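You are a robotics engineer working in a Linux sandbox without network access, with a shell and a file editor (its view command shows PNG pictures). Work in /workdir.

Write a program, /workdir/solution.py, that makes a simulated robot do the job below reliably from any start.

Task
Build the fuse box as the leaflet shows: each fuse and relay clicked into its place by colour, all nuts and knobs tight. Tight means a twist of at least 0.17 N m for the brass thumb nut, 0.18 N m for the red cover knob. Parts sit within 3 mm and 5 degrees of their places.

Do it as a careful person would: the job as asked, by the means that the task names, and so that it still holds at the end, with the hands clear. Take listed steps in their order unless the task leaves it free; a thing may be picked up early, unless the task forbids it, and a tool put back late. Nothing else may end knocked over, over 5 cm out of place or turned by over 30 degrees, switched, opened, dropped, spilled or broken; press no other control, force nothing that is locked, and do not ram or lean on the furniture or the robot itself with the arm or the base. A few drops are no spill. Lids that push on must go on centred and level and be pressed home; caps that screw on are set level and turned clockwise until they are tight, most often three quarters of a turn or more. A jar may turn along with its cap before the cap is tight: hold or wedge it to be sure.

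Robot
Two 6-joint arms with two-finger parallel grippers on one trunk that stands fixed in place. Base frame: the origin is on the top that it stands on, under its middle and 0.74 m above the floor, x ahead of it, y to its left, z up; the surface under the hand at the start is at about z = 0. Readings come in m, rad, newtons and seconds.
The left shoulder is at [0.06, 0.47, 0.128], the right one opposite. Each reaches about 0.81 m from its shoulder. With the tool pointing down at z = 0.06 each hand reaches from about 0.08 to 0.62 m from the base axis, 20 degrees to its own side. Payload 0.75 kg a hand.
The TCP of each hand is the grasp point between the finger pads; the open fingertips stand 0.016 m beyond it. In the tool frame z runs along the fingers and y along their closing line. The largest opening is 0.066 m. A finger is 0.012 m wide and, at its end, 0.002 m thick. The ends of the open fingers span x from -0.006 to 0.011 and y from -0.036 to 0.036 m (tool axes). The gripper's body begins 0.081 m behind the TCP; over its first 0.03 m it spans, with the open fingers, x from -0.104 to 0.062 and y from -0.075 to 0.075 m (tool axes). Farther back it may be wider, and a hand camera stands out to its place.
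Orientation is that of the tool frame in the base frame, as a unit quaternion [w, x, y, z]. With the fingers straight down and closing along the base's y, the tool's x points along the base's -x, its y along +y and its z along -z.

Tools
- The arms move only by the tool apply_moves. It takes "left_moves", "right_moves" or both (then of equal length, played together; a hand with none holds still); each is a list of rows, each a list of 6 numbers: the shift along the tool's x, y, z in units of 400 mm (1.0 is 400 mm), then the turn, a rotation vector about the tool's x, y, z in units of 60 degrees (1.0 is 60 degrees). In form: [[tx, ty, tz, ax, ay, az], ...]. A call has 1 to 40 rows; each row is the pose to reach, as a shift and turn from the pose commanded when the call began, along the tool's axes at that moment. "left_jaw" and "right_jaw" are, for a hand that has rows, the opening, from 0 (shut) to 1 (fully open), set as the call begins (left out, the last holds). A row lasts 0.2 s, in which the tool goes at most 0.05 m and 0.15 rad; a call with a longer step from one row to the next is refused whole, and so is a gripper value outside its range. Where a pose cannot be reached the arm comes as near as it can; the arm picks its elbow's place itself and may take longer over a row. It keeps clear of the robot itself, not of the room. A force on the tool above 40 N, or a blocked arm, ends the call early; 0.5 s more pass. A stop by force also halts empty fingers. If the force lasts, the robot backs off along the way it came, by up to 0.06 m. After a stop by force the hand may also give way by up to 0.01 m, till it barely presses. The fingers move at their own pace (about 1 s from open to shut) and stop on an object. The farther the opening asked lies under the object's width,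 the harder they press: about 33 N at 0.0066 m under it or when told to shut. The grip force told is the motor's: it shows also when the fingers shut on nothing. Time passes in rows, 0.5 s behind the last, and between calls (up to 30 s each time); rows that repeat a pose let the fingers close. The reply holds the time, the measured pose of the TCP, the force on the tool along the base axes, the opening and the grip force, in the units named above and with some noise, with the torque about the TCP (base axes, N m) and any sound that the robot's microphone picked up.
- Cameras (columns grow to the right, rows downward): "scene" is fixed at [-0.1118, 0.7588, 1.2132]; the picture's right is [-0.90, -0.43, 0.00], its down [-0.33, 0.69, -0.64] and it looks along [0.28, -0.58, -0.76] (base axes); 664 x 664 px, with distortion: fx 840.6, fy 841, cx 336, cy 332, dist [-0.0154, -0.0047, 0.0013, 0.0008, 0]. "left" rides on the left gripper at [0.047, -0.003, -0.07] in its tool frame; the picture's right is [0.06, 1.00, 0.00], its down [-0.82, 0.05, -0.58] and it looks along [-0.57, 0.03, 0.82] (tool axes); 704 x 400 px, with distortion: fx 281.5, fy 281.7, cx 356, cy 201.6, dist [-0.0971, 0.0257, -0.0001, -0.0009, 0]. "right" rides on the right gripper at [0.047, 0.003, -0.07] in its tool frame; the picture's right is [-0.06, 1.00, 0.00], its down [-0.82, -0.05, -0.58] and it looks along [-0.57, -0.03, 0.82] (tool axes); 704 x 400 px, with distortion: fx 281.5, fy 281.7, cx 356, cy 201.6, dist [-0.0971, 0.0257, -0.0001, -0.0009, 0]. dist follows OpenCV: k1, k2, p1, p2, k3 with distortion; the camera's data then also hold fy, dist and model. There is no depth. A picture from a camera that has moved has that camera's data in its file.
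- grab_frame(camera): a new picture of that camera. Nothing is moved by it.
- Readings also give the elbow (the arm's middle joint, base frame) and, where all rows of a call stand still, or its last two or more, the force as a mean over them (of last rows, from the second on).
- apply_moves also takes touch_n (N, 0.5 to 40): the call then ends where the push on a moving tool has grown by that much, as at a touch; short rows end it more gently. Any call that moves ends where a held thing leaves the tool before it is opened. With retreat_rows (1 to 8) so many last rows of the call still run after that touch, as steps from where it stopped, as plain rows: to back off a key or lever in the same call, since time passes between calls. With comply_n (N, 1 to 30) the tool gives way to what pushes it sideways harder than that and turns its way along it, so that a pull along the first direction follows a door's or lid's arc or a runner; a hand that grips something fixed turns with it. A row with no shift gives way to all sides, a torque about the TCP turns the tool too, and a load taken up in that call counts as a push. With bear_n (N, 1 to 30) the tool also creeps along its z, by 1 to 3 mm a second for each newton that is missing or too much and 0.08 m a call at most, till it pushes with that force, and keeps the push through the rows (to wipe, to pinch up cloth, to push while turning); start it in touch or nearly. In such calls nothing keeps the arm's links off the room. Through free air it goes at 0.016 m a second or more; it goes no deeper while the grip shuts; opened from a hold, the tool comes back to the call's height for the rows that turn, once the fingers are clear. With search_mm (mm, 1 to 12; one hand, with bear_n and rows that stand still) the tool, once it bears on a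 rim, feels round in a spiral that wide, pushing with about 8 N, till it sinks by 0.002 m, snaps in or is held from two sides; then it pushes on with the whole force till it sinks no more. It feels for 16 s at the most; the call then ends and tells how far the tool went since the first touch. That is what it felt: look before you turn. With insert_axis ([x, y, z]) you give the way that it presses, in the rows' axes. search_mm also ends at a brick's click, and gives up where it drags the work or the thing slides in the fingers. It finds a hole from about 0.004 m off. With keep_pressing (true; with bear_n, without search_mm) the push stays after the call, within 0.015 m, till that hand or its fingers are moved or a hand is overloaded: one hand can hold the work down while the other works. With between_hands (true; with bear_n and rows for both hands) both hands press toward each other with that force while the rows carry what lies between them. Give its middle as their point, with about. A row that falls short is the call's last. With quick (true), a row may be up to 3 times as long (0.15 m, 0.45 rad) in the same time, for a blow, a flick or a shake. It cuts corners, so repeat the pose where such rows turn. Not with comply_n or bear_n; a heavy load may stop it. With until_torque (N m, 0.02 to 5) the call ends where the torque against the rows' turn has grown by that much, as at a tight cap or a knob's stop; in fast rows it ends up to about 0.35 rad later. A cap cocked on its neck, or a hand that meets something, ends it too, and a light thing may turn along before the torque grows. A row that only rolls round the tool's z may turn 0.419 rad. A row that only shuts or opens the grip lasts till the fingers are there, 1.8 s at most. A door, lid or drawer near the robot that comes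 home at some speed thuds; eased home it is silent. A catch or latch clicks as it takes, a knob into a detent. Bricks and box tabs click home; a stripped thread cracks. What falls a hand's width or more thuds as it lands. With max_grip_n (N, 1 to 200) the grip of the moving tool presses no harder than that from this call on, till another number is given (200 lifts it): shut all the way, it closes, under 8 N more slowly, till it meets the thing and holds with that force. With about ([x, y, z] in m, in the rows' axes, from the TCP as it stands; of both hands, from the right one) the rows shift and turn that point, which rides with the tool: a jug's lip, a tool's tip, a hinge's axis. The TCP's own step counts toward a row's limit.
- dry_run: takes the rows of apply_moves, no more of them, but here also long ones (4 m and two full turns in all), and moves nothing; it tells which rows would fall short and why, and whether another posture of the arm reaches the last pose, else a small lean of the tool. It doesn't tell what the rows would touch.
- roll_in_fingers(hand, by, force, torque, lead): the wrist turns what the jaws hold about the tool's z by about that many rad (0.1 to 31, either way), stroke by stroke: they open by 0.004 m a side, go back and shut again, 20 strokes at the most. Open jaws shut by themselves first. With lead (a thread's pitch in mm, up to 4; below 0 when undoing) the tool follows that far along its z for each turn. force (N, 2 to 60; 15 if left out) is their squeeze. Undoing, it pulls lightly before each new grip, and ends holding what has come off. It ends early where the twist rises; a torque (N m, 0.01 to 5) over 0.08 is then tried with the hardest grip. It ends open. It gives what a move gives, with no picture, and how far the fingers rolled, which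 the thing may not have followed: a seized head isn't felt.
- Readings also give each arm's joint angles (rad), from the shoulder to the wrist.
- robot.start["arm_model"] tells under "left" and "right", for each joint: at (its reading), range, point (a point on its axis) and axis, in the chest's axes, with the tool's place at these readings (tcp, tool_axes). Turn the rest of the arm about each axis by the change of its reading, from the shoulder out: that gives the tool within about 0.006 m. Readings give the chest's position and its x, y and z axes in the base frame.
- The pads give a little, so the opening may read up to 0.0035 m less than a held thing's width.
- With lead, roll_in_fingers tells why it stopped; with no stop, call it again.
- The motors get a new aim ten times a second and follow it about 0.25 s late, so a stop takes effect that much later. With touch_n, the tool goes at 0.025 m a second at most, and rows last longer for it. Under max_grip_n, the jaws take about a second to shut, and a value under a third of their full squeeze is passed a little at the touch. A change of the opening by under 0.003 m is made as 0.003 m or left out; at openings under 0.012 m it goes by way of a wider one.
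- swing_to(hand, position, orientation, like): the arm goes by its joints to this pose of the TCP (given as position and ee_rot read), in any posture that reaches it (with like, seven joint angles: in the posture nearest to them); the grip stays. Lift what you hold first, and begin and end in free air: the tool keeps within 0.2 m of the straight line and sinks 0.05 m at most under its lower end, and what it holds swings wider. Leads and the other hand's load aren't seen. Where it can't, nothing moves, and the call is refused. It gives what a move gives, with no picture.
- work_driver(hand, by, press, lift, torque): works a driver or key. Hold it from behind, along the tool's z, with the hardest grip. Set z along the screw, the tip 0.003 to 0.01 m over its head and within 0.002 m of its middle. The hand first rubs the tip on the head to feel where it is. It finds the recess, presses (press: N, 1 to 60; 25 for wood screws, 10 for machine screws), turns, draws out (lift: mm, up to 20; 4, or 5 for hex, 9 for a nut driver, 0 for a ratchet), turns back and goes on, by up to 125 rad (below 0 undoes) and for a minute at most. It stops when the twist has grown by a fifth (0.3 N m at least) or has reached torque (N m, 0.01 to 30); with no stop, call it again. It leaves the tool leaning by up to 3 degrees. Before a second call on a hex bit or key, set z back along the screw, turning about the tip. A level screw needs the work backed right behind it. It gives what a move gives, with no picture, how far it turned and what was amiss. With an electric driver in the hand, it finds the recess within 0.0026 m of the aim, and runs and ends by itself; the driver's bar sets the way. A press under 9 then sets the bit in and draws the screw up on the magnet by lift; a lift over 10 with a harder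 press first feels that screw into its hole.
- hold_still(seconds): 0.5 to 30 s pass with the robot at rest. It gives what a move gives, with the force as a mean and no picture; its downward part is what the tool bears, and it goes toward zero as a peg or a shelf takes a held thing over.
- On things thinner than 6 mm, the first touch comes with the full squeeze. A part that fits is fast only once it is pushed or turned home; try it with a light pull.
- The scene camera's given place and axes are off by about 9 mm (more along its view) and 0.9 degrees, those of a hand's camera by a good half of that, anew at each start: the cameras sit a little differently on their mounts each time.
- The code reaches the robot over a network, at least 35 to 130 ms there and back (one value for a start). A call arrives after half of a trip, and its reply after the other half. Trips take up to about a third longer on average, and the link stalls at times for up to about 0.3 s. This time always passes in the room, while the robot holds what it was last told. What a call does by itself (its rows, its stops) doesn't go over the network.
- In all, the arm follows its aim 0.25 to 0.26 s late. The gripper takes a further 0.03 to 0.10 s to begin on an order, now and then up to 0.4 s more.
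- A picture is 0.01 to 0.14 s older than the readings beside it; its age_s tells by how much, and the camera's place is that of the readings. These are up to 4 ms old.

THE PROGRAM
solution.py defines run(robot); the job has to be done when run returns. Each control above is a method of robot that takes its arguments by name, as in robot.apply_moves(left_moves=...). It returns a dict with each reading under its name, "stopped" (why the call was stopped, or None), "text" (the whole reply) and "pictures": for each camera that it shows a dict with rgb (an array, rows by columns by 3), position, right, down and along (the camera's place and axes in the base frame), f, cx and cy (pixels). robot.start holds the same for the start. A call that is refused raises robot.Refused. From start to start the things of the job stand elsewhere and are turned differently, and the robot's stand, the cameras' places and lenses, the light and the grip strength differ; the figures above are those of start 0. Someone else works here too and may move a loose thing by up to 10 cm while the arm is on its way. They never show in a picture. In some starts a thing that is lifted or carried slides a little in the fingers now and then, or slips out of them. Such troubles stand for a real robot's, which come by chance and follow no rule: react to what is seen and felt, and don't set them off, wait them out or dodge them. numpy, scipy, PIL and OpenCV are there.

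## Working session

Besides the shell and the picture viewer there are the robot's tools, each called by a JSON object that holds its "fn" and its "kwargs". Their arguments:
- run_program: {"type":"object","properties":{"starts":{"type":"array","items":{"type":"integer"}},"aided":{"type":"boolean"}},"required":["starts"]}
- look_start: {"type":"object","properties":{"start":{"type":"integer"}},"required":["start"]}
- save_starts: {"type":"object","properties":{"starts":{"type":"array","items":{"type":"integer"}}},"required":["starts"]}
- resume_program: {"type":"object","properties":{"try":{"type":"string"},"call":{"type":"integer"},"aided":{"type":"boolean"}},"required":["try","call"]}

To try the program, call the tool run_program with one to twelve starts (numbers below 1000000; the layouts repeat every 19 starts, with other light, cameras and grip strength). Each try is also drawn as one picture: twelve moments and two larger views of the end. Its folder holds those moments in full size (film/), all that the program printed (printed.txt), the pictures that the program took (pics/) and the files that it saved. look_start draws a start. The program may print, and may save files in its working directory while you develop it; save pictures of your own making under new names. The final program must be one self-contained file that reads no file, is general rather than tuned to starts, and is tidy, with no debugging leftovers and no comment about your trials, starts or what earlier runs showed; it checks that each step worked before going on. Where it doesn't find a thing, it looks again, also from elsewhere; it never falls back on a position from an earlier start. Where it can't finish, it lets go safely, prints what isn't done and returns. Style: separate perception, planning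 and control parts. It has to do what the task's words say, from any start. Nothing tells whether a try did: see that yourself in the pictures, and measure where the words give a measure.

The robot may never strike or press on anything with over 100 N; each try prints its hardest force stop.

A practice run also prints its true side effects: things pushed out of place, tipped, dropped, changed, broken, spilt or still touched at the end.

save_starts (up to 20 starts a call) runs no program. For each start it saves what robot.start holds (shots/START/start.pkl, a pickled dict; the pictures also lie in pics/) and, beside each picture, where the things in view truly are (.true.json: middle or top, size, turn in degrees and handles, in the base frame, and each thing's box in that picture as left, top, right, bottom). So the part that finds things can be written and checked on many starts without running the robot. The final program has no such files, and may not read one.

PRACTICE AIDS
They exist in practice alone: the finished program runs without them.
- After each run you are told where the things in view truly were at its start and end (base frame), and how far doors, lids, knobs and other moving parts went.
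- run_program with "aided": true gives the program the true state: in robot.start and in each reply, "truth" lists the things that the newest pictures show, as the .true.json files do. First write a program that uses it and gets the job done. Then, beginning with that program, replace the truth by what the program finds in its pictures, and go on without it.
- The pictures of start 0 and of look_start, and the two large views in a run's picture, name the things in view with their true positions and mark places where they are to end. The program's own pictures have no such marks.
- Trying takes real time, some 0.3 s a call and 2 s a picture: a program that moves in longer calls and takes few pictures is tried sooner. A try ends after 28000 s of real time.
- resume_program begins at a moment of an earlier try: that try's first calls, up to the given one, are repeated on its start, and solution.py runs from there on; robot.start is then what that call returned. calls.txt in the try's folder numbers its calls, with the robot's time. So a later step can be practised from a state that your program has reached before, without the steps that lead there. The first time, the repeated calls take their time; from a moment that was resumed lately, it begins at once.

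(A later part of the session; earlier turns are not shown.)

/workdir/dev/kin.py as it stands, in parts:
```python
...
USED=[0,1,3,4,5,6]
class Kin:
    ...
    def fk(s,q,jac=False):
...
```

{"fn": "run_program", "kwargs": {"starts": [1], "aided": true}}

```text
start 1: the program ran to its end; ended at 223 s after 132 calls; force stops 1, the hardest at 50 N; side effects: none; picture: runs/005_start1/film.png
truly, at the start (base frame, m): fuse box body middle [0.247, -0.114, 0.039], turned -93.0 degrees; main fuse middle [0.375, 0.067, 0.014], turned -90.0 degrees; flat washer middle [0.368, 0.134, 0.007], turned -88.0 degrees; flat washer middle [0.404, 0.127, 0.012], turned -87.0 degrees; clear cover middle [0.151, 0.178, 0.026], turned -103.0 degrees; red blade fuse middle [0.225, -0.492, 0.022], turned -90.0 degrees; yellow blade fuse middle [0.225, -0.352, 0.022], turned -90.0 degrees; green blade fuse middle [0.225, -0.548, 0.022], turned -90.0 degrees; orange blade fuse middle [0.225, -0.408, 0.022], turned -90.0 degrees; yellow blade fuse middle [0.225, -0.436, 0.022], turned -90.0 degrees; red blade fuse middle [0.225, -0.38, 0.022], turned -90.0 degrees; orange blade fuse middle [0.225, -0.52, 0.022], turned -90.0 degrees; green blade fuse middle [0.225, -0.464, 0.022], turned -90.0 degrees; grey power relay middle [0.295, -0.479, 0.024], turned -90.0 degrees; blue power relay middle [0.295, -0.363, 0.024], turned -90.0 degrees; blue power relay middle [0.295, -0.537, 0.024], turned -90.0 degrees
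truly, at the end (base frame, m): fuse box body middle [0.247, -0.114, 0.039], turned -93.0 degrees; main fuse middle [0.375, 0.067, 0.014], turned -90.0 degrees; flat washer middle [0.368, 0.134, 0.007], turned -88.0 degrees; flat washer middle [0.404, 0.127, 0.012], turned -87.0 degrees; clear cover middle [0.151, 0.178, 0.026], turned -103.0 degrees; red blade fuse middle [0.225, -0.492, 0.022], turned -90.0 degrees; yellow blade fuse middle [0.225, -0.352, 0.022], turned -90.0 degrees; green blade fuse middle [0.225, -0.548, 0.022], turned -90.0 degrees; orange blade fuse middle [0.225, -0.408, 0.022], turned -90.0 degrees; yellow blade fuse middle [0.225, -0.436, 0.022], turned -90.0 degrees; red blade fuse middle [0.225, -0.38, 0.022], turned -90.0 degrees; orange blade fuse middle [0.225, -0.52, 0.022], turned -90.0 degrees; green blade fuse middle [0.225, -0.464, 0.022], turned -90.0 degrees; grey power relay middle [0.295, -0.479, 0.024], turned -90.0 degrees; blue power relay middle [0.295, -0.363, 0.024], turned -90.0 degrees; blue power relay middle [0.295, -0.537, 0.024], turned -90.0 degrees
```

```bash
cd /workdir/dev; cat ../runs/005_start1/log.txt | grep -v "^left_\|^chest"; python3 -c "
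from vis0 import *
np.set_printoptions(precision=1)
log,q0=pickle.load(open('../runs/005_start1/log.pkl','rb'))
K=Kin(pickle.load(open(f'../shots/1/start.pkl','rb'))['arm_model']['right'])
for tag in ('const','const4','hold','appr','slow','dith','press'):
    L=[(q[-1],l) for t,q,l in log if t==tag]
    E=np.array([np.array(l['right_joint angles'])[USED]-q for q,l in L])*1000
    P=np.array([l['right_position']-K.fk(q)[0] for q,l in L])*1000
    T=np.array([K.fk(q,True)[2].T@np.r_[l['right_contact_force'],l['right_moment']] for q,l in L])
    print(tag,E.mean(0),E.std(0),'P',P.std(0),'tau',T.std(0)*10)
    if tag in('const','press'): print(np.c_[E,P,T*10][:14])
"
```

```text
touch6 173.9 [ 419.7 -601.    16. ] [ 421.1 -601.7    1.4] [1.3, -0.5, 1.5] stopped in row 8 (right hand): the force on the tool changed by as much as was asked; the commanded pose now lies on the row's line, as far along as the tool got {'stopped in row 8 (right hand)': "the force on the tool changed by as much as was asked; the commanded pose now lies on the row's line, as far along as the tool got"}
still 175.0 [ 419.7 -601.    16.1] [ 419.7 -601.    16. ] [1.3, -1.2, -0.5] None {}
press 176.2 [ 419.7 -601.    16.1] [ 419.7 -601.    16. ] [-0.1, 0.7, -0.3] None {}
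press 177.5 [ 419.6 -601.    16. ] [ 419.7 -601.    12. ] [0.8, -1.0, 6.4] None {}
press 178.8 [ 419.6 -600.9   15.8] [ 419.7 -601.     8. ] [-2.2, 0.5, 18.8] None {}
press 180.0 [ 419.5 -600.9   15.7] [ 419.7 -601.     4. ] [-7.8, 2.9, 24.1] None {}
press 181.3 [ 419.5 -600.9   15.5] [ 419.7 -601.     0. ] [-11.2, 4.3, 35.5] None {}
press 182.3 [ 419.8 -602.1   16.1] [ 419.7 -601.    -4. ] [0.6, -0.7, 1.1] stopped in row 2 (right hand): the force on the tool passed its limit at 50 N (the readings are from after the stop); the commanded pose is now the measured one {'stops so far': '1, the hardest at 50 N', 'stopped in row 2 (right hand)': 'the force on the tool passed its limit at 50 N (the readings are from after the stop); the commanded pose is now the measured one'}
press 183.5 [ 419.8 -602.2   16. ] [ 419.7 -601.    -8. ] [-0.6, -0.4, 6.2] None {'stops so far': '1, the hardest at 50 N'}
press 184.7 [ 419.8 -602.2   15.7] [ 419.7 -601.   -12. ] [-4.3, 1.5, 18.4] None {'stops so far': '1, the hardest at 50 N'}
press 186.0 [ 419.8 -602.2   16. ] [ 419.7 -601.    -4. ] [-0.5, -0.4, 3.3] None {'stops so far': '1, the hardest at 50 N'}
press 187.2 [ 416.3 -601.    16.3] [ 419.7 -601.     4. ] [1.9, -1.8, -5.3] None {'stops so far': '1, the hardest at 50 N'}
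press 188.5 [ 414.8 -600.5   24.1] [ 419.7 -601.    12. ] [0.9, 0.2, -4.4] None {'stops so far': '1, the hardest at 50 N'}
press 189.7 [ 414.7 -600.3   30.5] [ 419.7 -601.    20. ] [0.6, -0.6, -5.0] None {'stops so far': '1, the hardest at 50 N'}
press 191.0 [ 415.8 -600.5   39.4] [ 419.7 -601.    28. ] [1.0, 0.6, -5.1] None {'stops so far': '1, the hardest at 50 N'}
press 192.2 [ 415.4 -600.2   47.1] [ 419.7 -601.    36. ] [0.7, -1.0, -5.0] None {'stops so far': '1, the hardest at 50 N'}
bear5 194.5 [ 420.4 -601.8   41.8] [ 419.7 -601.    36. ] [1.0, 0.0, 3.2] None {'stops so far': '1, the hardest at 50 N'}
still 195.5 [ 420.  -601.7   41.4] [ 419.7 -601.    36. ] [0.7, -0.5, 3.1] None {'stops so far': '1, the hardest at 50 N'}
bear20 197.8 [ 421.1 -601.9   15.7] [ 419.7 -601.    36. ] [-8.1, 2.5, 28.4] None {'stops so far': '1, the hardest at 50 N'}
still 198.8 [ 421.1 -601.9   15.7] [ 419.7 -601.    36. ] [-9.1, 2.9, 27.8] None {'stops so far': '1, the hardest at 50 N'}
bear10keep 201.1 [ 421.1 -602.    16. ] [ 419.7 -601.    36. ] [-5.7, 0.7, 15.4] None {'stops so far': '1, the hardest at 50 N'}
still 202.2 [ 421.1 -602.    16. ] [ 419.7 -601.    36. ] [-6.0, 2.2, 13.7] None {'stops so far': '1, the hardest at 50 N'}
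search 219.0 [ 421.1 -601.8   16.1] [ 419.7 -601.    36. ] [8.7, -4.4, 11.2] None {'the right tool went since the first touch': [0.0, 0.0002, 0.0001], 'stops so far': '1, the hardest at 50 N'}
still 220.1 [ 421.1 -601.8   16.1] [ 419.7 -601.    36. ] [9.5, -3.2, 10.9] None {'stops so far': '1, the hardest at 50 N'}
up 221.1 [ 409.1 -597.    31.2] [ 419.7 -601.    66. ] [0.8, -0.7, -5.4] None {'stops so far': '1, the hardest at 50 N'}
roll 223.3 [ 409.5 -597.3   31.9] [ 419.7 -601.    66. ] [1.9, -1.1, -4.5] the jaws are shut, and hold nothing {'stops so far': '1, the hardest at 50 N', 'fingers rolled': 0.0, 'strokes': 0}
time: 223.3
right_position: [0.4095, -0.5973, 0.0319]
right_ee_rot: [-0.007, 0.004, 1.0, 0.001]
right_contact_force: [1.9, -1.1, -4.5]
right_mean force: [1.26, -0.54, -4.85]
right_moment: [-0.1, -0.14, 0.04]
right_width: 0.0
right_grip_force: 0.0
right_joint angles: [-0.347, 0.243, 0.0, 1.944, -0.003, 0.97, -0.339]
right_elbow: [0.1819, -0.5141, 0.4051]
stops so far: 1, the hardest at 50 N
fingers rolled: 0.0
strokes: 0
stopped: the jaws are shut, and hold nothing
const [ 1.8 16.2  6.4 -1.8 -0.9  1.2] [1.  0.7 1.2 0.  0.3 0. ] P [0.4 0.2 0.4] tau [1.8 2.5 2.9 0.8 1.2 0.2]
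[[ 2.5 16.5  9.2 -1.8 -0.   1.2 -3.2  1.8 -8.6  2.5  5.1  4.7  0.3  2.  -0.3]
 [ 2.5 16.5  7.2 -1.8 -0.   1.2 -3.   1.7 -8.5  2.8  8.8  6.3  0.3  1.  -0.3]
 [ 2.5 16.5  7.2 -1.8 -1.   1.2 -2.9  1.7 -8.4 -0.8  5.1  5.2 -1.2  1.9 -0.2]
 [ 2.5 16.5  7.2 -1.8 -1.   1.2 -2.9  1.6 -8.2 -2.   4.   3.8 -1.8  1.7 -0.3]
 [ 2.5 16.5  7.2 -1.8 -1.   1.2 -2.8  1.6 -8.2 -0.2  9.   7.6 -0.6  1.8 -0.2]
 [ 2.5 16.5  7.2 -1.8 -1.   1.2 -2.8  1.6 -8.3 -3.1  5.5  4.5 -1.7  1.1  0.1]
 [ 2.5 16.5  7.2 -1.8 -1.   1.2 -2.7  1.5 -8.2  2.9  7.4  7.2  0.8  2.1 -0.1]
 [ 2.5 16.5  7.2 -1.8 -1.   1.2 -2.6  1.5 -8.1 -0.4  2.9  4.4 -0.7  2.4 -0.1]
 [ 2.5 16.5  7.2 -1.8 -1.   1.2 -2.6  1.4 -8.   0.8  3.9  2.9 -0.3  1.1 -0.3]
 [ 2.5 16.5  7.2 -1.8 -1.   1.2 -2.5  1.4 -7.9  1.4  0.9 -1.   0.1 -0.5 -0.1]
 [ 2.5 16.5  7.2 -1.8 -1.   1.2 -2.4  1.4 -7.8 -0.3  5.8  3.  -0.5 -0.2  0.1]
 [ 2.5 16.5  5.2 -1.8 -1.   1.2 -2.4  1.4 -7.8  0.4  6.6  4.4 -0.2  0.6 -0.1]
 [ 2.5 16.5  5.2 -1.8 -1.   1.2 -2.1  1.3 -7.7  0.6  3.6  0.3 -0.7 -0.7 -0.3]
 [ 0.5 16.5  5.2 -1.8 -1.   1.2 -2.1  1.3 -7.7 -2.4  1.6  0.7 -1.6  0.4 -0.1]]
const4 [ 0.5 14.5  5.2 -0.6 -1.6  1.2] [0.  0.  0.  1.  0.9 0. ] P [0.1 0.  0.2] tau [2.8 1.8 1.7 1.3 0.8 0.2]
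hold [ 0.5 14.5  5.2  0.2 -3.   1.2] [0. 0. 0. 0. 0. 0.] P [0.  0.  0.1] tau [1.3 1.7 1.8 0.7 0.6 0.3]
appr [-1.3  2.7  0.7 -3.8 -3.6 -0.5] [1.5 1.5 2.7 1.7 2.5 3.1] P [0.5 0.6 0.5] tau [2.  1.8 2.8 1.  1.5 0.2]
slow [-0.8  3.3  2.9 -2.9 -3.4  0. ] [1.5 1.8 2.3 2.4 2.  2.2] P [0.6 0.5 0.8] tau [1.7 2.  4.2 1.  2.6 0.2]
dith [ 0.5 15.8  9.8 -0.6 -1.4  1.4] [2.1 2.4 3.4 1.1 2.8 2.3] P [0.9 0.9 1.2] tau [2.3 3.2 8.4 1.2 4.2 0.3]
press [ -1.5 -32.8  -4.   -1.   33.7   0.9] [ 1.  17.3  4.   1.3 15.4  0.1] P [2.1 0.7 7.2] tau [ 1.9 39.9 12.3  1.  11.   0.3]
[[  -0.2    0.4   -0.1   -0.9    0.5    1.     0.    -0.     0.1    2.6   -0.3    0.1    0.6   -1.2   -0.2]
 [  -0.2   -7.7   -3.9    1.1   11.3    1.    -0.1   -0.     4.    -1.7  -22.8  -16.3   -1.8    0.8   -0.8]
 [  -0.2  -19.9   -2.5    1.1   16.2    0.9   -0.1    0.1    7.8   -1.3  -64.6  -30.6   -0.9    9.3    0.2]
 [  -0.2  -28.2   -4.     1.1   25.9    0.9   -0.2    0.1   11.7    0.4  -76.5  -17.9   -0.5   22.2   -0.2]
 [  -0.2  -36.7   -7.3    1.1   35.7    0.9   -0.2    0.1   15.5    0.5 -112.9  -26.7   -0.3   31.7    0.3]
 [  -2.2  -48.3   -8.3   -1.9   42.4    0.9    0.1   -1.1   20.1   -1.6   -5.5   -5.9   -0.8   -1.9   -0.1]
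 [  -2.2  -57.    -9.3   -1.9   54.     0.9    0.1   -1.2   24.    -2.4  -19.8   -8.9   -0.8    4.3    0.2]
 [  -2.2  -65.8  -12.    -1.9   61.6    0.9    0.1   -1.2   27.7   -0.7  -59.1  -17.7    0.2   14.2    0.5]
 [  -2.2  -48.3   -6.3   -1.9   38.4    0.9    0.1   -1.2   20.    -1.8  -13.5   -7.5   -1.1   -0.6   -0.3]
 [  -2.2  -31.2    0.    -1.9   35.9    0.9   -3.4   -0.    12.3   -3.5   15.1    0.7   -2.2   -7.1   -0.5]
 [  -2.2  -32.7    1.1   -1.9   38.3    1.    -4.9    0.5   12.1    1.6   13.9    5.3    1.1   -3.6    0.3]
 [  -2.2  -28.6    1.8   -1.9   35.5    1.    -5.     0.7   10.5   -1.    16.2    7.    -1.3   -3.7   -0.4]
 [  -2.2  -27.1   -3.7   -2.    39.6    1.    -3.9    0.5   11.4    3.5   16.5    7.5    1.4   -3.8    0. ]
 [  -2.2  -28.1   -1.6   -2.    36.4    1.    -4.3    0.8   11.1   -2.4   16.2    6.7   -1.4   -4.1   -0.3]]
```

```bash
cd /workdir
mkdir -p src; cat > src/a_geometry.py <<'EOF'
"""Builds the fuse box: main fuse, washers, nuts, relays, blade fuses, cover and knobs.

The file has these parts: geometry, the kit's dimensions, perception, the arm's model,
control, planning and the job. Poses are 4 x 4 matrices; lengths are in metres.
"""
from dataclasses import dataclass, field
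from itertools import product
from typing import Callable

import cv2
import numpy as np
from scipy.ndimage import gaussian_filter1d, maximum_filter1d
from scipy.optimize import least_squares, linear_sum_assignment
from scipy.spatial.transform import Rotation

# ======================================================================================
# Geometry
# ======================================================================================

MM = 0.001
DEG = np.pi / 180
X, Y, Z = np.eye(3)


def frame(position=(0, 0, 0), axes=None):
    pose = np.eye(4)
    pose[:3, 3] = position
    if axes is not None:
        pose[:3, :3] = axes
    return pose


def twist(vector):
    """The pose with this shift and rotation vector."""
    return frame(vector[:3], cv2.Rodrigues(np.array(vector[3:], float))[0])


def untwist(pose):
    return np.r_[pose[:3, 3], Rotation.from_matrix(pose[:3, :3]).as_rotvec()]


def shift(x=0.0, y=0.0, z=0.0):
    return frame((x, y, z))


def turn(axis, angle):
    return twist(np.r_[0, 0, 0, axis * angle])


def level(x, y, z=0.0, yaw=0.0):
    return shift(x, y, z) @ turn(Z, yaw)


def inverse(pose):
    return frame(-pose[:3, :3].T @ pose[:3, 3], pose[:3, :3].T)


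def carry(pose, points):
    return np.asarray(points) @ pose[:3, :3].T + pose[:3, 3]


def origin(pose):
    return pose[:3, 3]


def yaw_of(pose):
    return np.arctan2(pose[1, 0] - pose[0, 1], pose[0, 0] + pose[1, 1])


def tilt_of(pose):
    return np.arccos(min(1.0, abs(pose[2, 2])))


def levelled(pose, z=None):
    return level(pose[0, 3], pose[1, 3], pose[2, 3] if z is None else z, yaw_of(pose))


def gap(start, goal):
    """Shift and rotation vector from one pose to another, along the base's axes."""
    rotation = Rotation.from_matrix(goal[:3, :3] @ start[:3, :3].T)
    return np.r_[origin(goal) - origin(start), rotation.as_rotvec()]


def between(start, goal, share):
    step = twist(gap(start, goal) * share)
    return frame(origin(start) + origin(step), step[:3, :3] @ start[:3, :3])


def apart(first, second):
    """Distance of two poses as seen from above."""
    return float(np.hypot(*(origin(first) - origin(second))[:2]))


def unit(vectors):
    return vectors / (np.linalg.norm(vectors, axis=-1, keepdims=True) + 1e-12)


def wrapped(angle, period=2 * np.pi):
    return (angle + period / 2) % period - period / 2


def hand_pose(position, heading=0.0, lean=0.0):
    """Fingers down, camera facing along the heading; leaning makes it face further down."""
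    return level(*position, heading) @ turn(Y, np.pi + lean)


def heading_of(hand):
    return np.arctan2(-hand[0, 1], hand[1, 1])


EOF
cat > src/c_vision.py <<'EOF'
# ======================================================================================
# Perception: pictures, edges and model fitting
# ======================================================================================

PROFILE_STEP = 0.5  # px between the samples of a profile across an edge


class View:
    """A picture with its lens, its camera's pose and the pixels that no finger hides."""

    def __init__(self, picture):
        self.rgb = cv2.GaussianBlur(np.asarray(picture["rgb"], np.float32), (0, 0), 0.7)
        self.focal = np.array([picture["f"], picture.get("fy", picture["f"])], float)
        self.centre = np.array([picture["cx"], picture["cy"]], float) - 0.5
        self.distortion = np.array(picture.get("dist", np.zeros(5)), float)
        axes = np.column_stack([picture["right"], picture["down"], picture["along"]])
        self.read_pose = frame(picture["position"], Rotation.from_matrix(axes).as_matrix())
        self.pose = self.read_pose
        self.clear = np.ones(self.rgb.shape[:2], np.float32)
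        self.joints = self.hand = self.opening = None

    def pixels(self, points):
        """Pixels of points in the camera's frame."""
        flat = np.clip(points[..., :2] / np.maximum(points[..., 2:], 1e-4), -3, 3)
        x, y = flat[..., 0], flat[..., 1]
        k1, k2, p1, p2 = self.distortion[:4]
        r2 = np.minimum(x * x + y * y, 3.0)
        radial = 1 + r2 * (k1 + k2 * r2)
        bent = np.stack([x * radial + 2 * p1 * x * y + p2 * (r2 + 2 * x * x),
                         y * radial + 2 * p2 * x * y + p1 * (r2 + 2 * y * y)], -1)
        return bent * self.focal + self.centre

    def project(self, pose, points):
        return self.pixels(carry(inverse(self.pose) @ pose, points))

    def shows(self, pixels):
        return sample(self.clear, pixels, cv2.BORDER_CONSTANT) > 0.99

    def hide(self, pose, outline, margin=7):
        """Marks what lies behind a closed outline as hidden."""
        outline = np.asarray(outline)
        dense = np.linspace(outline, np.roll(outline, -1, 0), 12, axis=1).reshape(-1, 3)
        polygon = [np.round(self.project(pose, dense)).astype(np.int32)]
        cv2.fillPoly(self.clear, polygon, 0)
        cv2.polylines(self.clear, polygon, True, 0, margin)

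    def colours(self, pose, points):
        """Colours of those of the points that are in sight."""
        pixels = self.project(pose, points)
        return sample(self.rgb, pixels)[self.shows(pixels)]

    def plan(self, image, middle, span, cell):
        """The image laid on the level plane through middle, and the plane's points."""
        steps = np.arange(-span, span + cell / 2, cell)
        points = np.stack(np.meshgrid(steps, steps, [0.0]), -1)[:, :, 0] + middle
        pixels = self.project(np.eye(4), points)
        return sample(image, pixels), self.shows(pixels), points


def sample(image, pixels, border=cv2.BORDER_REPLICATE):
    grid = np.asarray(pixels, np.float32).reshape(len(pixels), -1, 2)
    values = cv2.remap(image, grid, None, cv2.INTER_LINEAR, borderMode=border)
    return values.reshape(pixels.shape[:-1] + image.shape[2:])


def brightness(rgb):
    return rgb.mean(-1)


def chroma(rgb):
    """Colour as a complex number: its angle is the hue, its size the saturation."""
    red, green, blue = np.moveaxis(rgb, -1, 0)
    return (red - (green + blue) / 2 + 0.866j * (green - blue)) / (rgb.max(-1) + 12)


def ramp(value, low, high):
    return np.clip((value - low) / (high - low), 0, 1).astype(np.float32)


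def tinted(hue, width, weak=0.15, strong=0.45):
    """A measure from 0 to 1 of how well colours match a hue (degrees)."""
    def likeness(rgb):
        colour = chroma(rgb) * np.exp(-1j * hue * DEG)
        return ramp(abs(colour), weak, strong) * ramp(abs(np.angle(colour)) / DEG, 2 * width, width)
    return likeness


def greyness(rgb):
    return ramp(abs(chroma(rgb)), 0.3, 0.1)


def across(values, pixels):
    """The profiles so many pixels further in and further out."""
    steps = round(pixels / PROFILE_STEP)
    return np.roll(values, steps, 1), np.roll(values, -steps, 1)


def any_step(profiles):
    inner, outer = across(profiles, 1)
    return np.linalg.norm(inner - outer, axis=-1) / 14


def bright_inside(profiles):
    inner, outer = across(brightness(profiles), 1)
    return (inner - outer) / 8


def dark_inside(profiles):
    return -bright_inside(profiles)


def colour_inside(likeness):
    def strength(profiles):
        inner, outer = across(likeness(profiles), 2.5)
        return any_step(profiles) * ramp(inner - outer, 0.05, 0.45)
    return strength


def line_of(measure, half_width, contrast):
    def strength(profiles):
        values = measure(profiles)
        inner, outer = across(values, half_width)
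        is_line = ramp(values - np.maximum(inner, outer), -contrast / 4, contrast / 4)
        return (values - (inner + outer) / 2) * is_line / contrast
    return strength


@dataclass
class Edge:
    """Points along an edge of a model. Strength rates profiles; 1 is a faint edge."""
    points: np.ndarray
    along: np.ndarray
    outward: np.ndarray
    strength: Callable
    noise: float = 1.0  # px

    def moved(self, pose):
        axes = pose[:3, :3].T
        return Edge(carry(pose, self.points), self.along @ axes, self.outward @ axes,
                    self.strength, self.noise)

    def only(self, keep):
        return Edge(self.points[keep], self.along[keep], self.outward[keep],
                    self.strength, self.noise)


def joined(edges):
    stacks = [np.vstack([getattr(edge, name) for edge in edges])
              for name in ("points", "along", "outward")]
    return Edge(*stacks, edges[0].strength, edges[0].noise)


def polygon(corners, spacing, strength, noise=1.0):
    points, along = [], []
    for start, end in zip(corners, np.roll(corners, -1, 0)):
        count = int(np.linalg.norm(end - start) / spacing)
        for share in np.linspace(0, 1, count + 2)[1:-1]:
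            points.append(start + share * (end - start))
            along.append(unit(end - start))
    points = np.array(points)
    return Edge(points, np.array(along), unit(points - np.mean(corners, 0)), strength, noise)


def rectangle(x, y, z, width, depth):
    return np.array([[x + a * width / 2, y + b * depth / 2, z]
                     for a, b in ((-1, -1), (1, -1), (1, 1), (-1, 1))])


def spokes(count):
    angles = np.arange(count) * 2 * np.pi / count
    return np.column_stack([np.cos(angles), np.sin(angles), np.zeros(count)])


def circle(middle, radius, strength, noise=1.0, count=28):
    outward = spokes(count)
    return Edge(middle + radius * outward, np.cross(Z, outward), outward, strength, noise)


def hull_from(eye, vertices):
    """The vertices on the outline of a convex body, in order."""
    ahead = unit(vertices.mean(0) - eye)
    sideways = np.linalg.svd(ahead[None])[2][1:]
    rays = vertices - eye
    flat = (rays @ sideways.T) / (rays @ ahead)[:, None]
    return vertices[cv2.convexHull(flat.astype(np.float32), returnPoints=False).ravel()]


def bevelled_box(size, middle, bevel):
    half = np.array(size) / 2
    return np.array([middle + np.array(signs) * (half - bevel * (1 - axis))
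                     for signs in product((-1, 1), repeat=3) for axis in np.eye(3)])


class Profiles:
    """Edge strengths along the normals of a model's edges, as one picture shows them."""

    def __init__(self, view, edges, pose, reach):
        self.offsets = np.arange(-reach, reach + 0.01, PROFILE_STEP)
        border = 10
        wide = np.arange(-border, len(self.offsets) + border) * PROFILE_STEP - reach
        strengths, slopes, noises, shown = [], [], [], []
        nudged = [pose @ twist(step) for step in np.eye(6) * 1e-5]
        for edge in edges:
            pixels = view.project(pose, edge.points)
            along = unit(view.project(pose, edge.points + 1e-4 * edge.along) - pixels)
            outward = view.project(pose, edge.points + 1e-4 * edge.outward) - pixels
            normal = along[:, ::-1] * [-1, 1]
            normal *= np.where((normal * outward).sum(1) < 0, -1, 1)[:, None]
            line = pixels[:, None] + wide[:, None] * normal[:, None]
            colours = np.mean([sample(view.rgb, line + side * along[:, None])
                               for side in (-1.3, 0, 1.3)], 0)
            strengths.append((edge.strength(colours) * view.shows(line))[:, border:-border])
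            slopes.append(np.column_stack(
                [((view.project(other, edge.points) - pixels) * normal).sum(1) / 1e-5
                 for other in nudged]))
            noises.append(np.full(len(pixels), edge.noise))
            shown.append(view.shows(pixels))
        self.shown = np.concatenate(shown)
        self.strengths = np.maximum(np.vstack(strengths), 0)[self.shown]
        self.slopes = np.vstack(slopes)[self.shown]
        self.noises = np.concatenate(noises)[self.shown]

    def peaks(self):
        """How far out each edge point truly lies (px), and how sure that is (0 to 1)."""
        nearness = np.exp(-0.7 * (self.offsets / self.offsets[-1]) ** 2)
        best = (np.sqrt(self.strengths) * nearness)[:, 1:-1].argmax(1) + 1
        rows = np.arange(len(best))
        for _ in range(2):
            uphill = np.argmax([self.strengths[rows, best + side] for side in (-1, 0, 1)], 0)
            best = np.clip(best + uphill - 1, 1, len(self.offsets) - 2)
        before, peak, after = (self.strengths[rows, best + side] for side in (-1, 0, 1))
        fraction = np.clip((after - before) / (2 * (2 * peak - before - after) + 1e-9), -1, 1)
        sure = ramp(peak, 0.5, 1.5) * (peak >= np.maximum(before, after))
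        return self.offsets[best] + PROFILE_STEP * fraction, sure

    def best_guess(self, spread):
        """The change of pose within the spread that puts most points on an edge."""
        random = np.random.default_rng(0)
        votes = self.strengths / (self.strengths + 2) / self.noises[:, None]
        rows = np.arange(len(votes))
        leaders = np.zeros((1, 6))
        for scale, count in ((1.2, 2500), (0.35, 60), (0.12, 40)):
            blur = max(1.0, 0.2 * scale * self.offsets[-1])
            soft = gaussian_filter1d(maximum_filter1d(votes, int(blur) | 1), blur)
            soft[:, [0, -1]] = 0
            jitter = random.normal(size=(count, len(leaders), 6)) * spread * scale
            guesses = np.vstack([leaders, (leaders + jitter).reshape(-1, 6)])
            places = (guesses @ self.slopes.T - self.offsets[0]) / PROFILE_STEP + 0.5
            scores = soft[rows, np.clip(places, 0, votes.shape[1] - 1).astype(int)].sum(1)
            scores *= 1 - 0.004 * ((guesses / spread) ** 2).sum(1)
            leaders = guesses[np.argsort(-scores)[:25]]
        return leaders[0]


@dataclass
class Fit:
    pose: np.ndarray
    matched: float = 0.0  # number of edge points that lie on an edge
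    share: float = 0.0  # their share of the points in sight
    covariance: np.ndarray = None


def spread_of(flat, height, tilt, yaw):
    """How far a pose may be off, from millimetres and degrees."""
    return np.array([flat * MM, flat * MM, height * MM, tilt * DEG, tilt * DEG, yaw * DEG])


def fit_model(view, model, guess, spread):
    """Moves a model from the guess onto the picture's edges; model(eye) gives its edges."""
    def profiles(pose, reach):
        return Profiles(view, model(origin(inverse(pose) @ view.pose)), pose, reach)

    pose = guess
    found = profiles(pose, 2)
    for scale in (1, 0.3):
        if len(found.slopes) < 8:
            return Fit(guess)
        reach = 3 * np.percentile(np.linalg.norm(found.slopes * spread * scale, axis=1), 80)
        if reach > 3:
            found = profiles(pose, min(round(reach) + 1, 60))
            pose = pose @ twist(found.best_guess(spread * scale))
    for reach in (4, 3, 2):
        found = profiles(pose, reach)
        if len(found.slopes) < 8:
            return Fit(guess)
        offsets, sure = found.peaks()
        drift, step = untwist(inverse(guess) @ pose), np.zeros(6)
        for _ in range(6):
            misses = offsets - found.slopes @ step
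            weights = sure / found.noises ** 2 / (1 + (misses / (0.3 * reach)) ** 2) ** 2
            information = found.slopes.T @ (found.slopes * weights[:, None]) + np.diag(spread ** -2)
            step = np.linalg.solve(
                information, found.slopes.T @ (weights * offsets) - drift / spread ** 2)
        pose = pose @ twist(step)
    matched = float((sure * (abs(misses) < 0.5 + 0.6 * found.noises)).sum())
    return Fit(pose, matched, matched / len(sure), np.linalg.inv(information))


def propose(view, image, patches, middle, span, yaws, scales=(1.0,), cell=1.5 * MM, count=4):
    """Level poses near middle where a pattern of (corners, weight) patches suits the image."""
    plan, shown, points = view.plan(image, middle, span, cell)
    size = int(max(np.linalg.norm(corners[:, :2], axis=1).max() for corners, _ in patches)
               * max(scales) / cell) + 12
    around = cv2.GaussianBlur(plan * shown, (0, 0), 5) / (
        cv2.GaussianBlur(shown.astype(np.float32), (0, 0), 5) + 1e-3)
    plan = np.pad((plan - around) * shown, size)
    eye, proposals = origin(view.pose), []
    for yaw, scale in product(yaws, scales):
        pattern = np.zeros((2 * size + 1,) * 2, np.float32)
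        for corners, weight in patches:
            layer = np.zeros((6 * size + 3,) * 2, np.float32)
            flat = 3 * (carry(turn(Z, yaw), corners)[:, :2] * scale / cell + size) + 1
            cv2.fillPoly(layer, [np.round(flat).astype(np.int32)], weight)
            pattern += cv2.resize(layer, pattern.shape, interpolation=cv2.INTER_AREA)
        pattern = cv2.GaussianBlur(pattern, (0, 0), 1.0)
        match = cv2.matchTemplate(plan, pattern / np.linalg.norm(pattern), cv2.TM_CCORR)
        for _ in range(count if len(yaws) == 1 else 1):
            _, score, _, (column, row) = cv2.minMaxLoc(match)
            cv2.circle(match, (column, row), 6, -1e9, -1)
            place = eye + (points[row, column] - eye) / scale
            proposals.append((score, level(*place, yaw)))
    return [pose for _, pose in sorted(proposals, key=lambda item: -item[0])[:count]]


EOF
cat > src/b_kit.py <<'EOF'
# ======================================================================================
# The kit and the gripper
# ======================================================================================

# The box's frame lies on the table under its middle: x towards the studs, y towards the cable.
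BOX_SIZE = np.array([248, 116, 30]) * MM
BOX_TOP = BOX_SIZE[2]
FUSE_SOCKETS = [np.array([-77 + 15 * index, -24.4]) * MM for index in range(8)]
RELAY_SOCKETS = [np.array([-72.5 + 32 * index, 25.6]) * MM for index in range(4)]
FUSE_MARK = np.array([11.22, 31.25]) * MM
RELAY_MARK = np.array([24.25, 30.25]) * MM

# A finger's outline in the tool's frame; y counts from its pad.
FINGER_BACK = np.array([[17.45, 21.45, -29], [8.43, 1.97, 16]]) * MM
FINGER_END = np.array([[8.14, -0.09, 16], [-1.28, -0.14, 16]]) * MM
FINGER_FRONT = np.array([[-1.28, -0.14, 16], [-23.68, 6.13, -45]]) * MM
FINGERTIP = np.array([3.4, 0, 16]) * MM
WIDEST = 66 * MM


EOF
cat > src/d_models.py <<'EOF'
# ======================================================================================
# Perception: the things of the job
# ======================================================================================

WHITE_LINE = line_of(brightness, 2.5, 12)


def finger_edges(opening):
    edges = []
    for side, (ends, shares, outward) in product((-1, 1), (
            (FINGER_BACK, np.linspace(0.3, 0.95, 14), X),
            (FINGER_END, np.linspace(0.25, 0.75, 5), -Y),
            (FINGER_FRONT, np.linspace(0.05, 0.9, 20), -Y))):
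        start, end = (ends + Y * opening / 2) * [1, side, 1]
        rows = np.ones((len(shares), 1))
        edges.append(Edge(start + shares[:, None] * (end - start), rows * unit(end - start),
                          rows * outward * [1, side, 1], dark_inside, 0.4))
    return [joined(edges)]


def hide_fingers(view):
    knuckle = 0.75 * FINGER_BACK[0] + 0.25 * FINGER_BACK[1]
    outline = np.array([knuckle, FINGER_BACK[1], *FINGER_END, FINGER_FRONT[1],
                        FINGER_FRONT[1] + [-0.01, 0, -0.025], FINGER_FRONT[1] + [0, 0.1, -0.025],
                        knuckle + 0.08 * Y])
    view.clear[:] = 1
    for side in (-1, 1):
        view.hide(view.hand, (outline + Y * view.opening / 2) * [1, side, 1])


def find_mount(views, told):
    """The camera's pose on the tool, from where the fingers show; None if they do not."""
    spread = spread_of(5, 5, 0.35, 0.35)

    def fits_from(mount, spread):
        fits = []
        for view in views:
            view.pose, view.clear[:] = np.eye(4), 1
            edges = [edge.moved(inverse(mount)) for edge in finger_edges(view.opening)]
            fits.append(fit_model(view, lambda eye: edges, np.eye(4), spread))
        return fits

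    best = max(fits_from(told, spread), key=lambda fit: fit.matched)
    rough = told @ frame(-origin(best.pose))
    spread[:3] = 1.2 * MM
    good = [fit for fit in fits_from(rough, spread) if fit.share > 0.65]
    if len(good) < 2:
        return None
    prior = np.diag(spread ** -2)
    weights = [np.linalg.inv(fit.covariance) for fit in good]
    change = np.linalg.solve(sum(weights) - (len(good) - 1) * prior,
                             sum(w @ untwist(fit.pose) for w, fit in zip(weights, good)))
    return rough @ inverse(twist(change))


def socket_marks(grown=0.0):
    return [rectangle(*place, BOX_TOP, *(size + grown))
            for places, size in ((FUSE_SOCKETS, FUSE_MARK), (RELAY_SOCKETS, RELAY_MARK))
            for place in places]


BOX_EDGES = [joined([polygon(mark, 5 * MM, WHITE_LINE, 0.5) for mark in socket_marks()]),
             polygon(rectangle(0, 0, BOX_TOP, *BOX_SIZE[:2]), 10 * MM, any_step, 1.5)]


def box_model(eye):
    return BOX_EDGES


def propose_box(view, middle, span, yaws, scales):
    lines = cv2.morphologyEx(brightness(view.rgb), cv2.MORPH_TOPHAT, np.ones((7, 7)))
    patches = [(mark, weight) for weight in (1, -1) for mark in socket_marks(weight * 1.5 * MM)]
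    poses = propose(view, np.minimum(lines, 60), patches, np.r_[middle[:2], BOX_TOP], span, yaws, scales)
    return [pose @ shift(z=-BOX_TOP) for pose in poses]


EOF
cat > src/e_arm.py <<'EOF'
# ======================================================================================
# The arm's model
# ======================================================================================


class Chain:
    """An arm's kinematics, and how its true pose departs from what the motors read."""

    ERROR_SPREAD = np.r_[[0.05] * 6, [0.02] * 4, 0.3 * MM, 0.15 * MM, 0.4 * MM, [0.002] * 3]

    def __init__(self, description, chest):
        self.used = [index for index, axis in enumerate(description["axis"]) if np.any(axis)]
        self.rest = np.array(description["at"])[self.used]
        self.limits = np.array(description["range"])[self.used]
        self.pivots = carry(chest, np.array(description["point"])[self.used])
        self.axes = unit(np.array(description["axis"])[self.used] @ chest[:3, :3].T)
        tool_axes = Rotation.from_matrix(np.transpose(description["tool_axes"])).as_matrix()
        self.tool = chest @ frame(description["tcp"], tool_axes)
        self.shoulder = self.pivots[1]
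        self.errors = np.zeros(len(self.ERROR_SPREAD))  # joint zeros, flex, tool

    def forward(self, joints):
        """The tool's pose as it would be read, and its Jacobian."""
        pose, axes, pivots = np.eye(4), [], []
        for axis, pivot, angle in zip(self.axes, self.pivots, joints - self.rest):
            axes.append(pose[:3, :3] @ axis)
            pivots.append(pose[:3, :3] @ pivot + pose[:3, 3])
            rotation = cv2.Rodrigues(axis * angle)[0]
            pose = pose @ frame(pivot - rotation @ pivot, rotation)
        pose = pose @ self.tool
        return pose, np.hstack([np.cross(axes, origin(pose) - pivots), axes]).T

    def truly(self, joints, errors=None):
        """The tool's true pose, and its Jacobian."""
        errors = self.errors if errors is None else errors
        levers = self.forward(joints)[1][2]
        pose, jacobian = self.forward(joints + errors[:6] + np.r_[0, errors[6:10], 0] * levers)
        return pose @ twist(errors[10:]), jacobian

    def solve(self, goal, joints, model=None):
        """Joint readings near the given ones that put the tool truly at the goal, or None."""
        joints = np.array(joints, float)
        for _ in range(40):
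            pose, jacobian = (model or self.truly)(joints)
            miss = gap(pose, goal)
            if abs(miss).max() < 2e-5:
                return joints
            step = np.linalg.solve(jacobian.T @ jacobian + 1e-6 * np.eye(6), jacobian.T @ miss)
            joints += step * min(1, 0.4 / abs(step).max())
        return None


@dataclass
class Sighting:
    """A level thing on the table, as a hand's camera saw it."""
    chain: Chain
    joints: np.ndarray
    thing: str
    in_tool: np.ndarray
    covariance: np.ndarray


def calibrate(sightings):
    """Sets the chains' errors so that all sightings agree; gives the things' poses."""
    chains = list(dict.fromkeys(sighting.chain for sighting in sightings))
    rough = {s.thing: s.chain.truly(s.joints)[0] @ s.in_tool for s in sightings}
    floor = np.diag(spread_of(0.2, 0.2, 0.06, 0.06) ** 2)
    whiteners = [np.linalg.inv(np.linalg.cholesky(s.covariance + floor)) for s in sightings]

    def unpack(values):
        errors, places = np.split(values, [len(chains) * len(Chain.ERROR_SPREAD)])
        return (dict(zip(chains, errors.reshape(len(chains), -1))),
                {thing: level(x, y, 0, yaw) for thing, (x, y, yaw) in zip(rough, places.reshape(-1, 3))})

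    def misses(values):
        errors, poses = unpack(values)
        rows = [error / Chain.ERROR_SPREAD for error in errors.values()]
        for s, whitener in zip(sightings, whiteners):
            seen = s.chain.truly(s.joints, errors[s.chain])[0] @ s.in_tool
            rows.append(whitener @ untwist(inverse(seen) @ poses[s.thing]))
        return np.concatenate(rows)

    start = np.concatenate([chain.errors for chain in chains]
                           + [[*origin(pose)[:2], yaw_of(pose)] for pose in rough.values()])
    result = least_squares(misses, start, x_scale="jac", max_nfev=4)
    result = least_squares(misses, result.x, x_scale="jac", loss="soft_l1", f_scale=2, max_nfev=4)
    errors, poses = unpack(result.x)
    for chain, error in errors.items():
        chain.errors = error
    calibrate.last = result.fun  #DEV
    return poses


EOF
cat > dev/lib.py <<'EOF'
import glob,pickle,json,sys,time
for _f in sorted(glob.glob('/workdir/src/*.py')): exec(compile(open(_f).read(),_f,'exec'))
np.set_printoptions(precision=2,suppress=True,linewidth=170)
def qpose(l,h):
    q=l[h+'_ee_rot']; return frame(l[h+'_position'],Rotation.from_quat([q[1],q[2],q[3],q[0]]).as_matrix())
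def start_of(s): return pickle.load(open(f'/workdir/shots/{s}/start.pkl','rb'))
def truth(s): return json.load(open(f'/workdir/shots/{s%19}/pics/000_scene.true.json'))['things']
def P6(p): return np.r_[origin(p)*1000,np.degrees(untwist(inverse(levelled(p))@p)[3:5]),np.degrees(yaw_of(p))]
def draw(view,items,scale=2,crop=None):
    im=(255*(view.rgb[:,:,::-1]/255)**0.7*(0.6+0.4*view.clear[...,None])).astype(np.uint8)
    im=cv2.resize(im,None,fx=scale,fy=scale,interpolation=cv2.INTER_CUBIC); allp=[]
    for k,(model,pose) in enumerate(items):
        for e in model(origin(inverse(pose)@view.pose)):
            for p in view.project(pose,e.points):
                p=(p+0.5)*scale-0.5; allp.append(p); cv2.circle(im,(int(p[0]*4),int(p[1]*4)),4,[(0,255,0),(255,0,255),(0,255,255)][k%3],-1,cv2.LINE_AA,2)
    if crop:
        c=np.mean(allp,0); im=cv2.getRectSubPix(im,crop,(float(np.clip(c[0],0,im.shape[1])),float(np.clip(c[1],0,im.shape[0]))))
    return im[::-1,::-1].copy()
def sheet(ims,cols,name='/workdir/tmp/a.png'):
    ims=list(ims)
    while len(ims)%cols: ims.append(np.zeros_like(ims[0]))
    cv2.imwrite(name,np.vstack([np.hstack(ims[k:k+cols]) for k in range(0,len(ims),cols)]))
EOF
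cat > dev/t1.py <<'EOF'
from lib import *
def setup(s,h):
    d=start_of(s); ch=Chain(d['arm_model'][h],shift(z=0.128)); told=inverse(qpose(d,h))@View(d['pictures'][h]).read_pose
    def load(f):
        r,l=pickle.load(open(f,'rb')); v=View(r['pictures'][h]); v.opening=l[h+'_width']; v.l=l
        v.joints=ch.solve(v.read_pose@inverse(told),np.array(l[h+'_joint angles'])[ch.used],ch.forward); return v
    m=find_mount([load(f) for f in sorted(glob.glob(f'../runs/004_start{s}/*jaw{h[0].upper()}.pkl'))[:3]],told)
    def place(v):
        v.hand=ch.truly(v.joints)[0]; v.pose=v.hand@m; hide_fingers(v); return v
    return ch,told,m,load,place
if __name__=='__main__':
  for s in (1,16):
    ch,told,m,load,place=setup(s,'right'); print(untwist(inverse(told)@m)*1000)
    S=[];B=None
    for f in sorted(glob.glob(f'../runs/004_start{s}/*box.pkl')):
        v=place(load(f)); t=time.time()
        if B is None: ft=max((fit_model(v,box_model,p,spread_of(2,6,3,2)) for p in propose_box(v,origin(v.pose),0.2,np.arange(-135,-44,3)*DEG,(0.9,0.95,1,1.05,1.1))),key=lambda f:f.matched)
        else: ft=fit_model(v,box_model,B,spread_of(3,3,1,1))
        t1=time.time()-t
        S.append(Sighting(ch,v.joints,'box',inverse(v.hand)@ft.pose,ft.covariance)); B=calibrate(S)['box']
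        print(f[-11:-8],P6(ft.pose),round(ft.matched),round(ft.share,2),round(t1,2),round(time.time()-t,2),untwist(inverse(qpose(v.l,'right'))@v.read_pose@inverse(told))*1000)
    print(P6(B),ch.errors*1000,calibrate.last.std())
    vs=[place(load(f)) for f in sorted(glob.glob(f'../runs/004_start{s}/*rack.pkl')+glob.glob(f'../runs/004_start{s}/*box.pkl'))]
    pickle.dump(([v.__dict__ for v in vs],B),open(f'../tmp/R{s}.pkl','wb'))
EOF
cd dev; python3 t1.py
```

```text
[-7.69  0.41  0.48 -1.11 -9.47  0.51]
004 [ 209.91 -113.68    2.83   -0.99   -0.12  -93.11] 231 0.96 0.71 0.76 [ 0.43 -0.43 -0.13 -0.61  0.67 -0.58]
005 [ 216.31 -112.6    -0.25   -0.34   -0.02  -93.08] 249 0.99 0.03 0.11 [ 0.46 -0.11  0.06 -1.4  -0.06 -1.47]
006 [ 215.98 -113.35   -0.14   -0.05    0.04  -93.21] 231 0.99 0.03 0.15 [ 0.09 -0.32  0.09  0.35 -0.36 -0.92]
007 [ 216.23 -114.22   -0.11   -0.05    0.02  -93.14] 215 0.96 0.03 0.16 [-0.16 -0.38  0.3   0.44  0.41 -0.39]
008 [ 216.11 -114.11    0.24   -0.03   -0.03  -93.16] 156 0.97 0.03 0.22 [-0.05 -0.21  0.09 -0.18  1.07 -1.48]
009 [ 215.99 -113.89   -0.01   -0.11    0.04  -93.18] 102 0.95 0.02 0.25 [ 0.29 -0.51 -0.08 -0.22  2.93 -2.05]
010 [ 216.5  -113.47    0.     -0.02   -0.01  -93.33] 189 0.98 0.03 0.29 [-0.01 -0.05 -0.17 -0.09 -0.39 -0.66]
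011 [ 216.53 -113.49    0.08   -0.     -0.08  -93.37] 195 0.99 0.03 0.32 [ 0.14 -0.55  0.04  1.1  -0.12 -1.07]
012 [ 216.73 -113.26   -0.36   -0.04    0.03  -93.43] 159 0.99 0.03 0.36 [-0.3  -0.26  0.21  0.92  1.08 -1.13]
013 [ 216.32 -113.69   -0.46    0.04    0.02  -93.36] 188 1.0 0.03 0.39 [ 0.27 -0.19 -0.06 -0.94 -0.3  -1.48]
014 [ 216.35 -113.46    0.04   -0.1     0.09  -93.37] 195 0.99 0.03 0.44 [-0.14 -0.37  0.21  0.92 -0.71  0.96]
015 [ 214.82 -112.56   -0.15   -0.23    0.34  -93.53] 34 0.91 0.02 0.52 [ 1.07 -0.54  0.1   0.97  2.29 -1.23]
016 [ 217.54 -112.73    0.27    0.01    0.08  -93.4 ] 171 0.99 0.02 0.57 [-0.91 -0.84 -0.22 -0.67 -0.98 -0.54]
017 [ 217.08 -111.92    0.27   -0.18    0.09  -93.34] 252 0.98 0.03 0.63 [-1.17 -2.17  0.03 -0.91 -2.6  -0.67]
018 [ 216.93 -112.     -0.25   -0.14    0.1   -93.34] 216 0.97 0.03 0.65 [-1.3  -2.09  0.33  0.01 -1.6  -0.64]
019 [ 216.86 -111.99    0.07   -0.13   -0.02  -93.35] 91 0.97 0.02 0.67 [-1.22 -1.96  0.07  0.57 -3.44 -0.08]
020 [ 216.53 -111.84    0.27   -0.21    0.04  -93.35] 164 0.96 0.02 0.72 [-0.61 -2.99 -0.18  1.5  -1.88 -0.71]
[ 216.7  -112.04    0.      0.      0.    -93.39] [ -0.     2.87  -1.64 -15.2  -13.88   2.69   2.49 -20.66  -2.37  -4.12  -0.29   1.64  -0.29  -3.03  -1.17   0.01] 1.1371626710946348
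[ 2.   -1.44  3.6   3.01 -2.64 -5.22]
004 [ 290.27 -129.86   -5.55    3.86   -2.69  -81.13] 226 0.98 0.7 0.75 [ 0.44 -0.29 -0.69 -0.13 -0.52 -1.5 ]
005 [ 263.93 -120.13   -0.55    0.18   -0.08  -80.81] 246 0.99 0.03 0.11 [ 0.33 -0.24 -0.54  1.93 -2.01  0.17]
006 [ 261.56 -120.98   -0.59    0.06    0.01  -81.38] 215 0.98 0.03 0.15 [-0.12 -0.32 -0.32 -1.33 -1.58  0.43]
007 [ 262.74 -118.54    0.03    0.04    0.06  -81.72] 206 0.93 0.03 0.18 [-0.05  0.08 -0.32  0.09 -0.89  0.44]
008 [ 262.6  -118.79    0.06    0.07   -0.03  -81.66] 174 0.95 0.03 0.22 [-0.21 -0.02 -0.41 -1.29  0.02  0.15]
009 [ 262.44 -118.94    0.2     0.13   -0.09  -81.66] 134 0.93 0.02 0.25 [ 0.47 -0.04 -0.59  0.89  0.4   0.5 ]
010 [ 262.75 -118.53    0.04    0.     -0.02  -81.85] 220 0.97 0.03 0.26 [-0.27 -0.52 -0.6   0.99 -1.67  4.57]
011 [ 262.26 -118.12   -0.3    -0.04    0.05  -81.78] 212 0.97 0.03 0.33 [ 0.14 -0.   -0.26  0.6  -1.23 -0.62]
012 [ 262.79 -118.77   -0.26    0.08   -0.16  -81.7 ] 185 0.98 0.03 0.37 [ 0.01  0.05 -0.18  0.8  -0.69 -0.45]
013 [ 262.42 -118.94   -0.21    0.14   -0.1   -81.72] 220 1.0 0.03 0.41 [ 0.28  0.01 -0.54 -0.48  0.11 -0.23]
014 [ 262.23 -118.59   -0.58   -0.15    0.07  -81.68] 177 0.97 0.03 0.44 [-0.05 -0.39  0.23  0.86 -0.06 -0.12]
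015 [ 262.57 -117.87   -0.18   -0.17    0.18  -81.95] 39 1.0 0.02 0.47 [ 0.44  0.6  -0.25  0.97 -0.13 -1.09]
016 [ 263.47 -118.52    0.04    0.08    0.02  -81.7 ] 174 0.99 0.03 0.58 [-0.1  -0.97 -0.17  0.37 -2.04 -0.32]
017 [ 263.46 -118.62    0.13   -0.11   -0.08  -81.68] 244 0.94 0.03 0.56 [ 0.58 -1.39  0.09  0.52 -2.15  0.03]
018 [ 263.32 -118.46    0.31   -0.14   -0.01  -81.63] 229 0.99 0.03 0.6 [ 0.81 -1.46 -0.37 -0.83 -2.92  0.34]
019 [ 263.25 -118.41    0.03   -0.14   -0.02  -81.66] 101 0.98 0.02 0.7 [ 0.64 -1.8  -0.45 -0.35 -0.22  0.82]
020 [ 263.26 -118.34    0.54   -0.06   -0.1   -81.63] 173 0.97 0.03 0.75 [ 1.56 -1.3  -0.53  0.49 -3.59 -0.67]
[ 263.1  -118.5     0.      0.      0.    -81.69] [ -0.    -7.87   4.15  82.24  25.5    2.52  -1.28  -4.04  -7.98 -11.85  -0.74   0.38  -0.26  -4.07  -1.73   0.03] 0.6388049828933005
```

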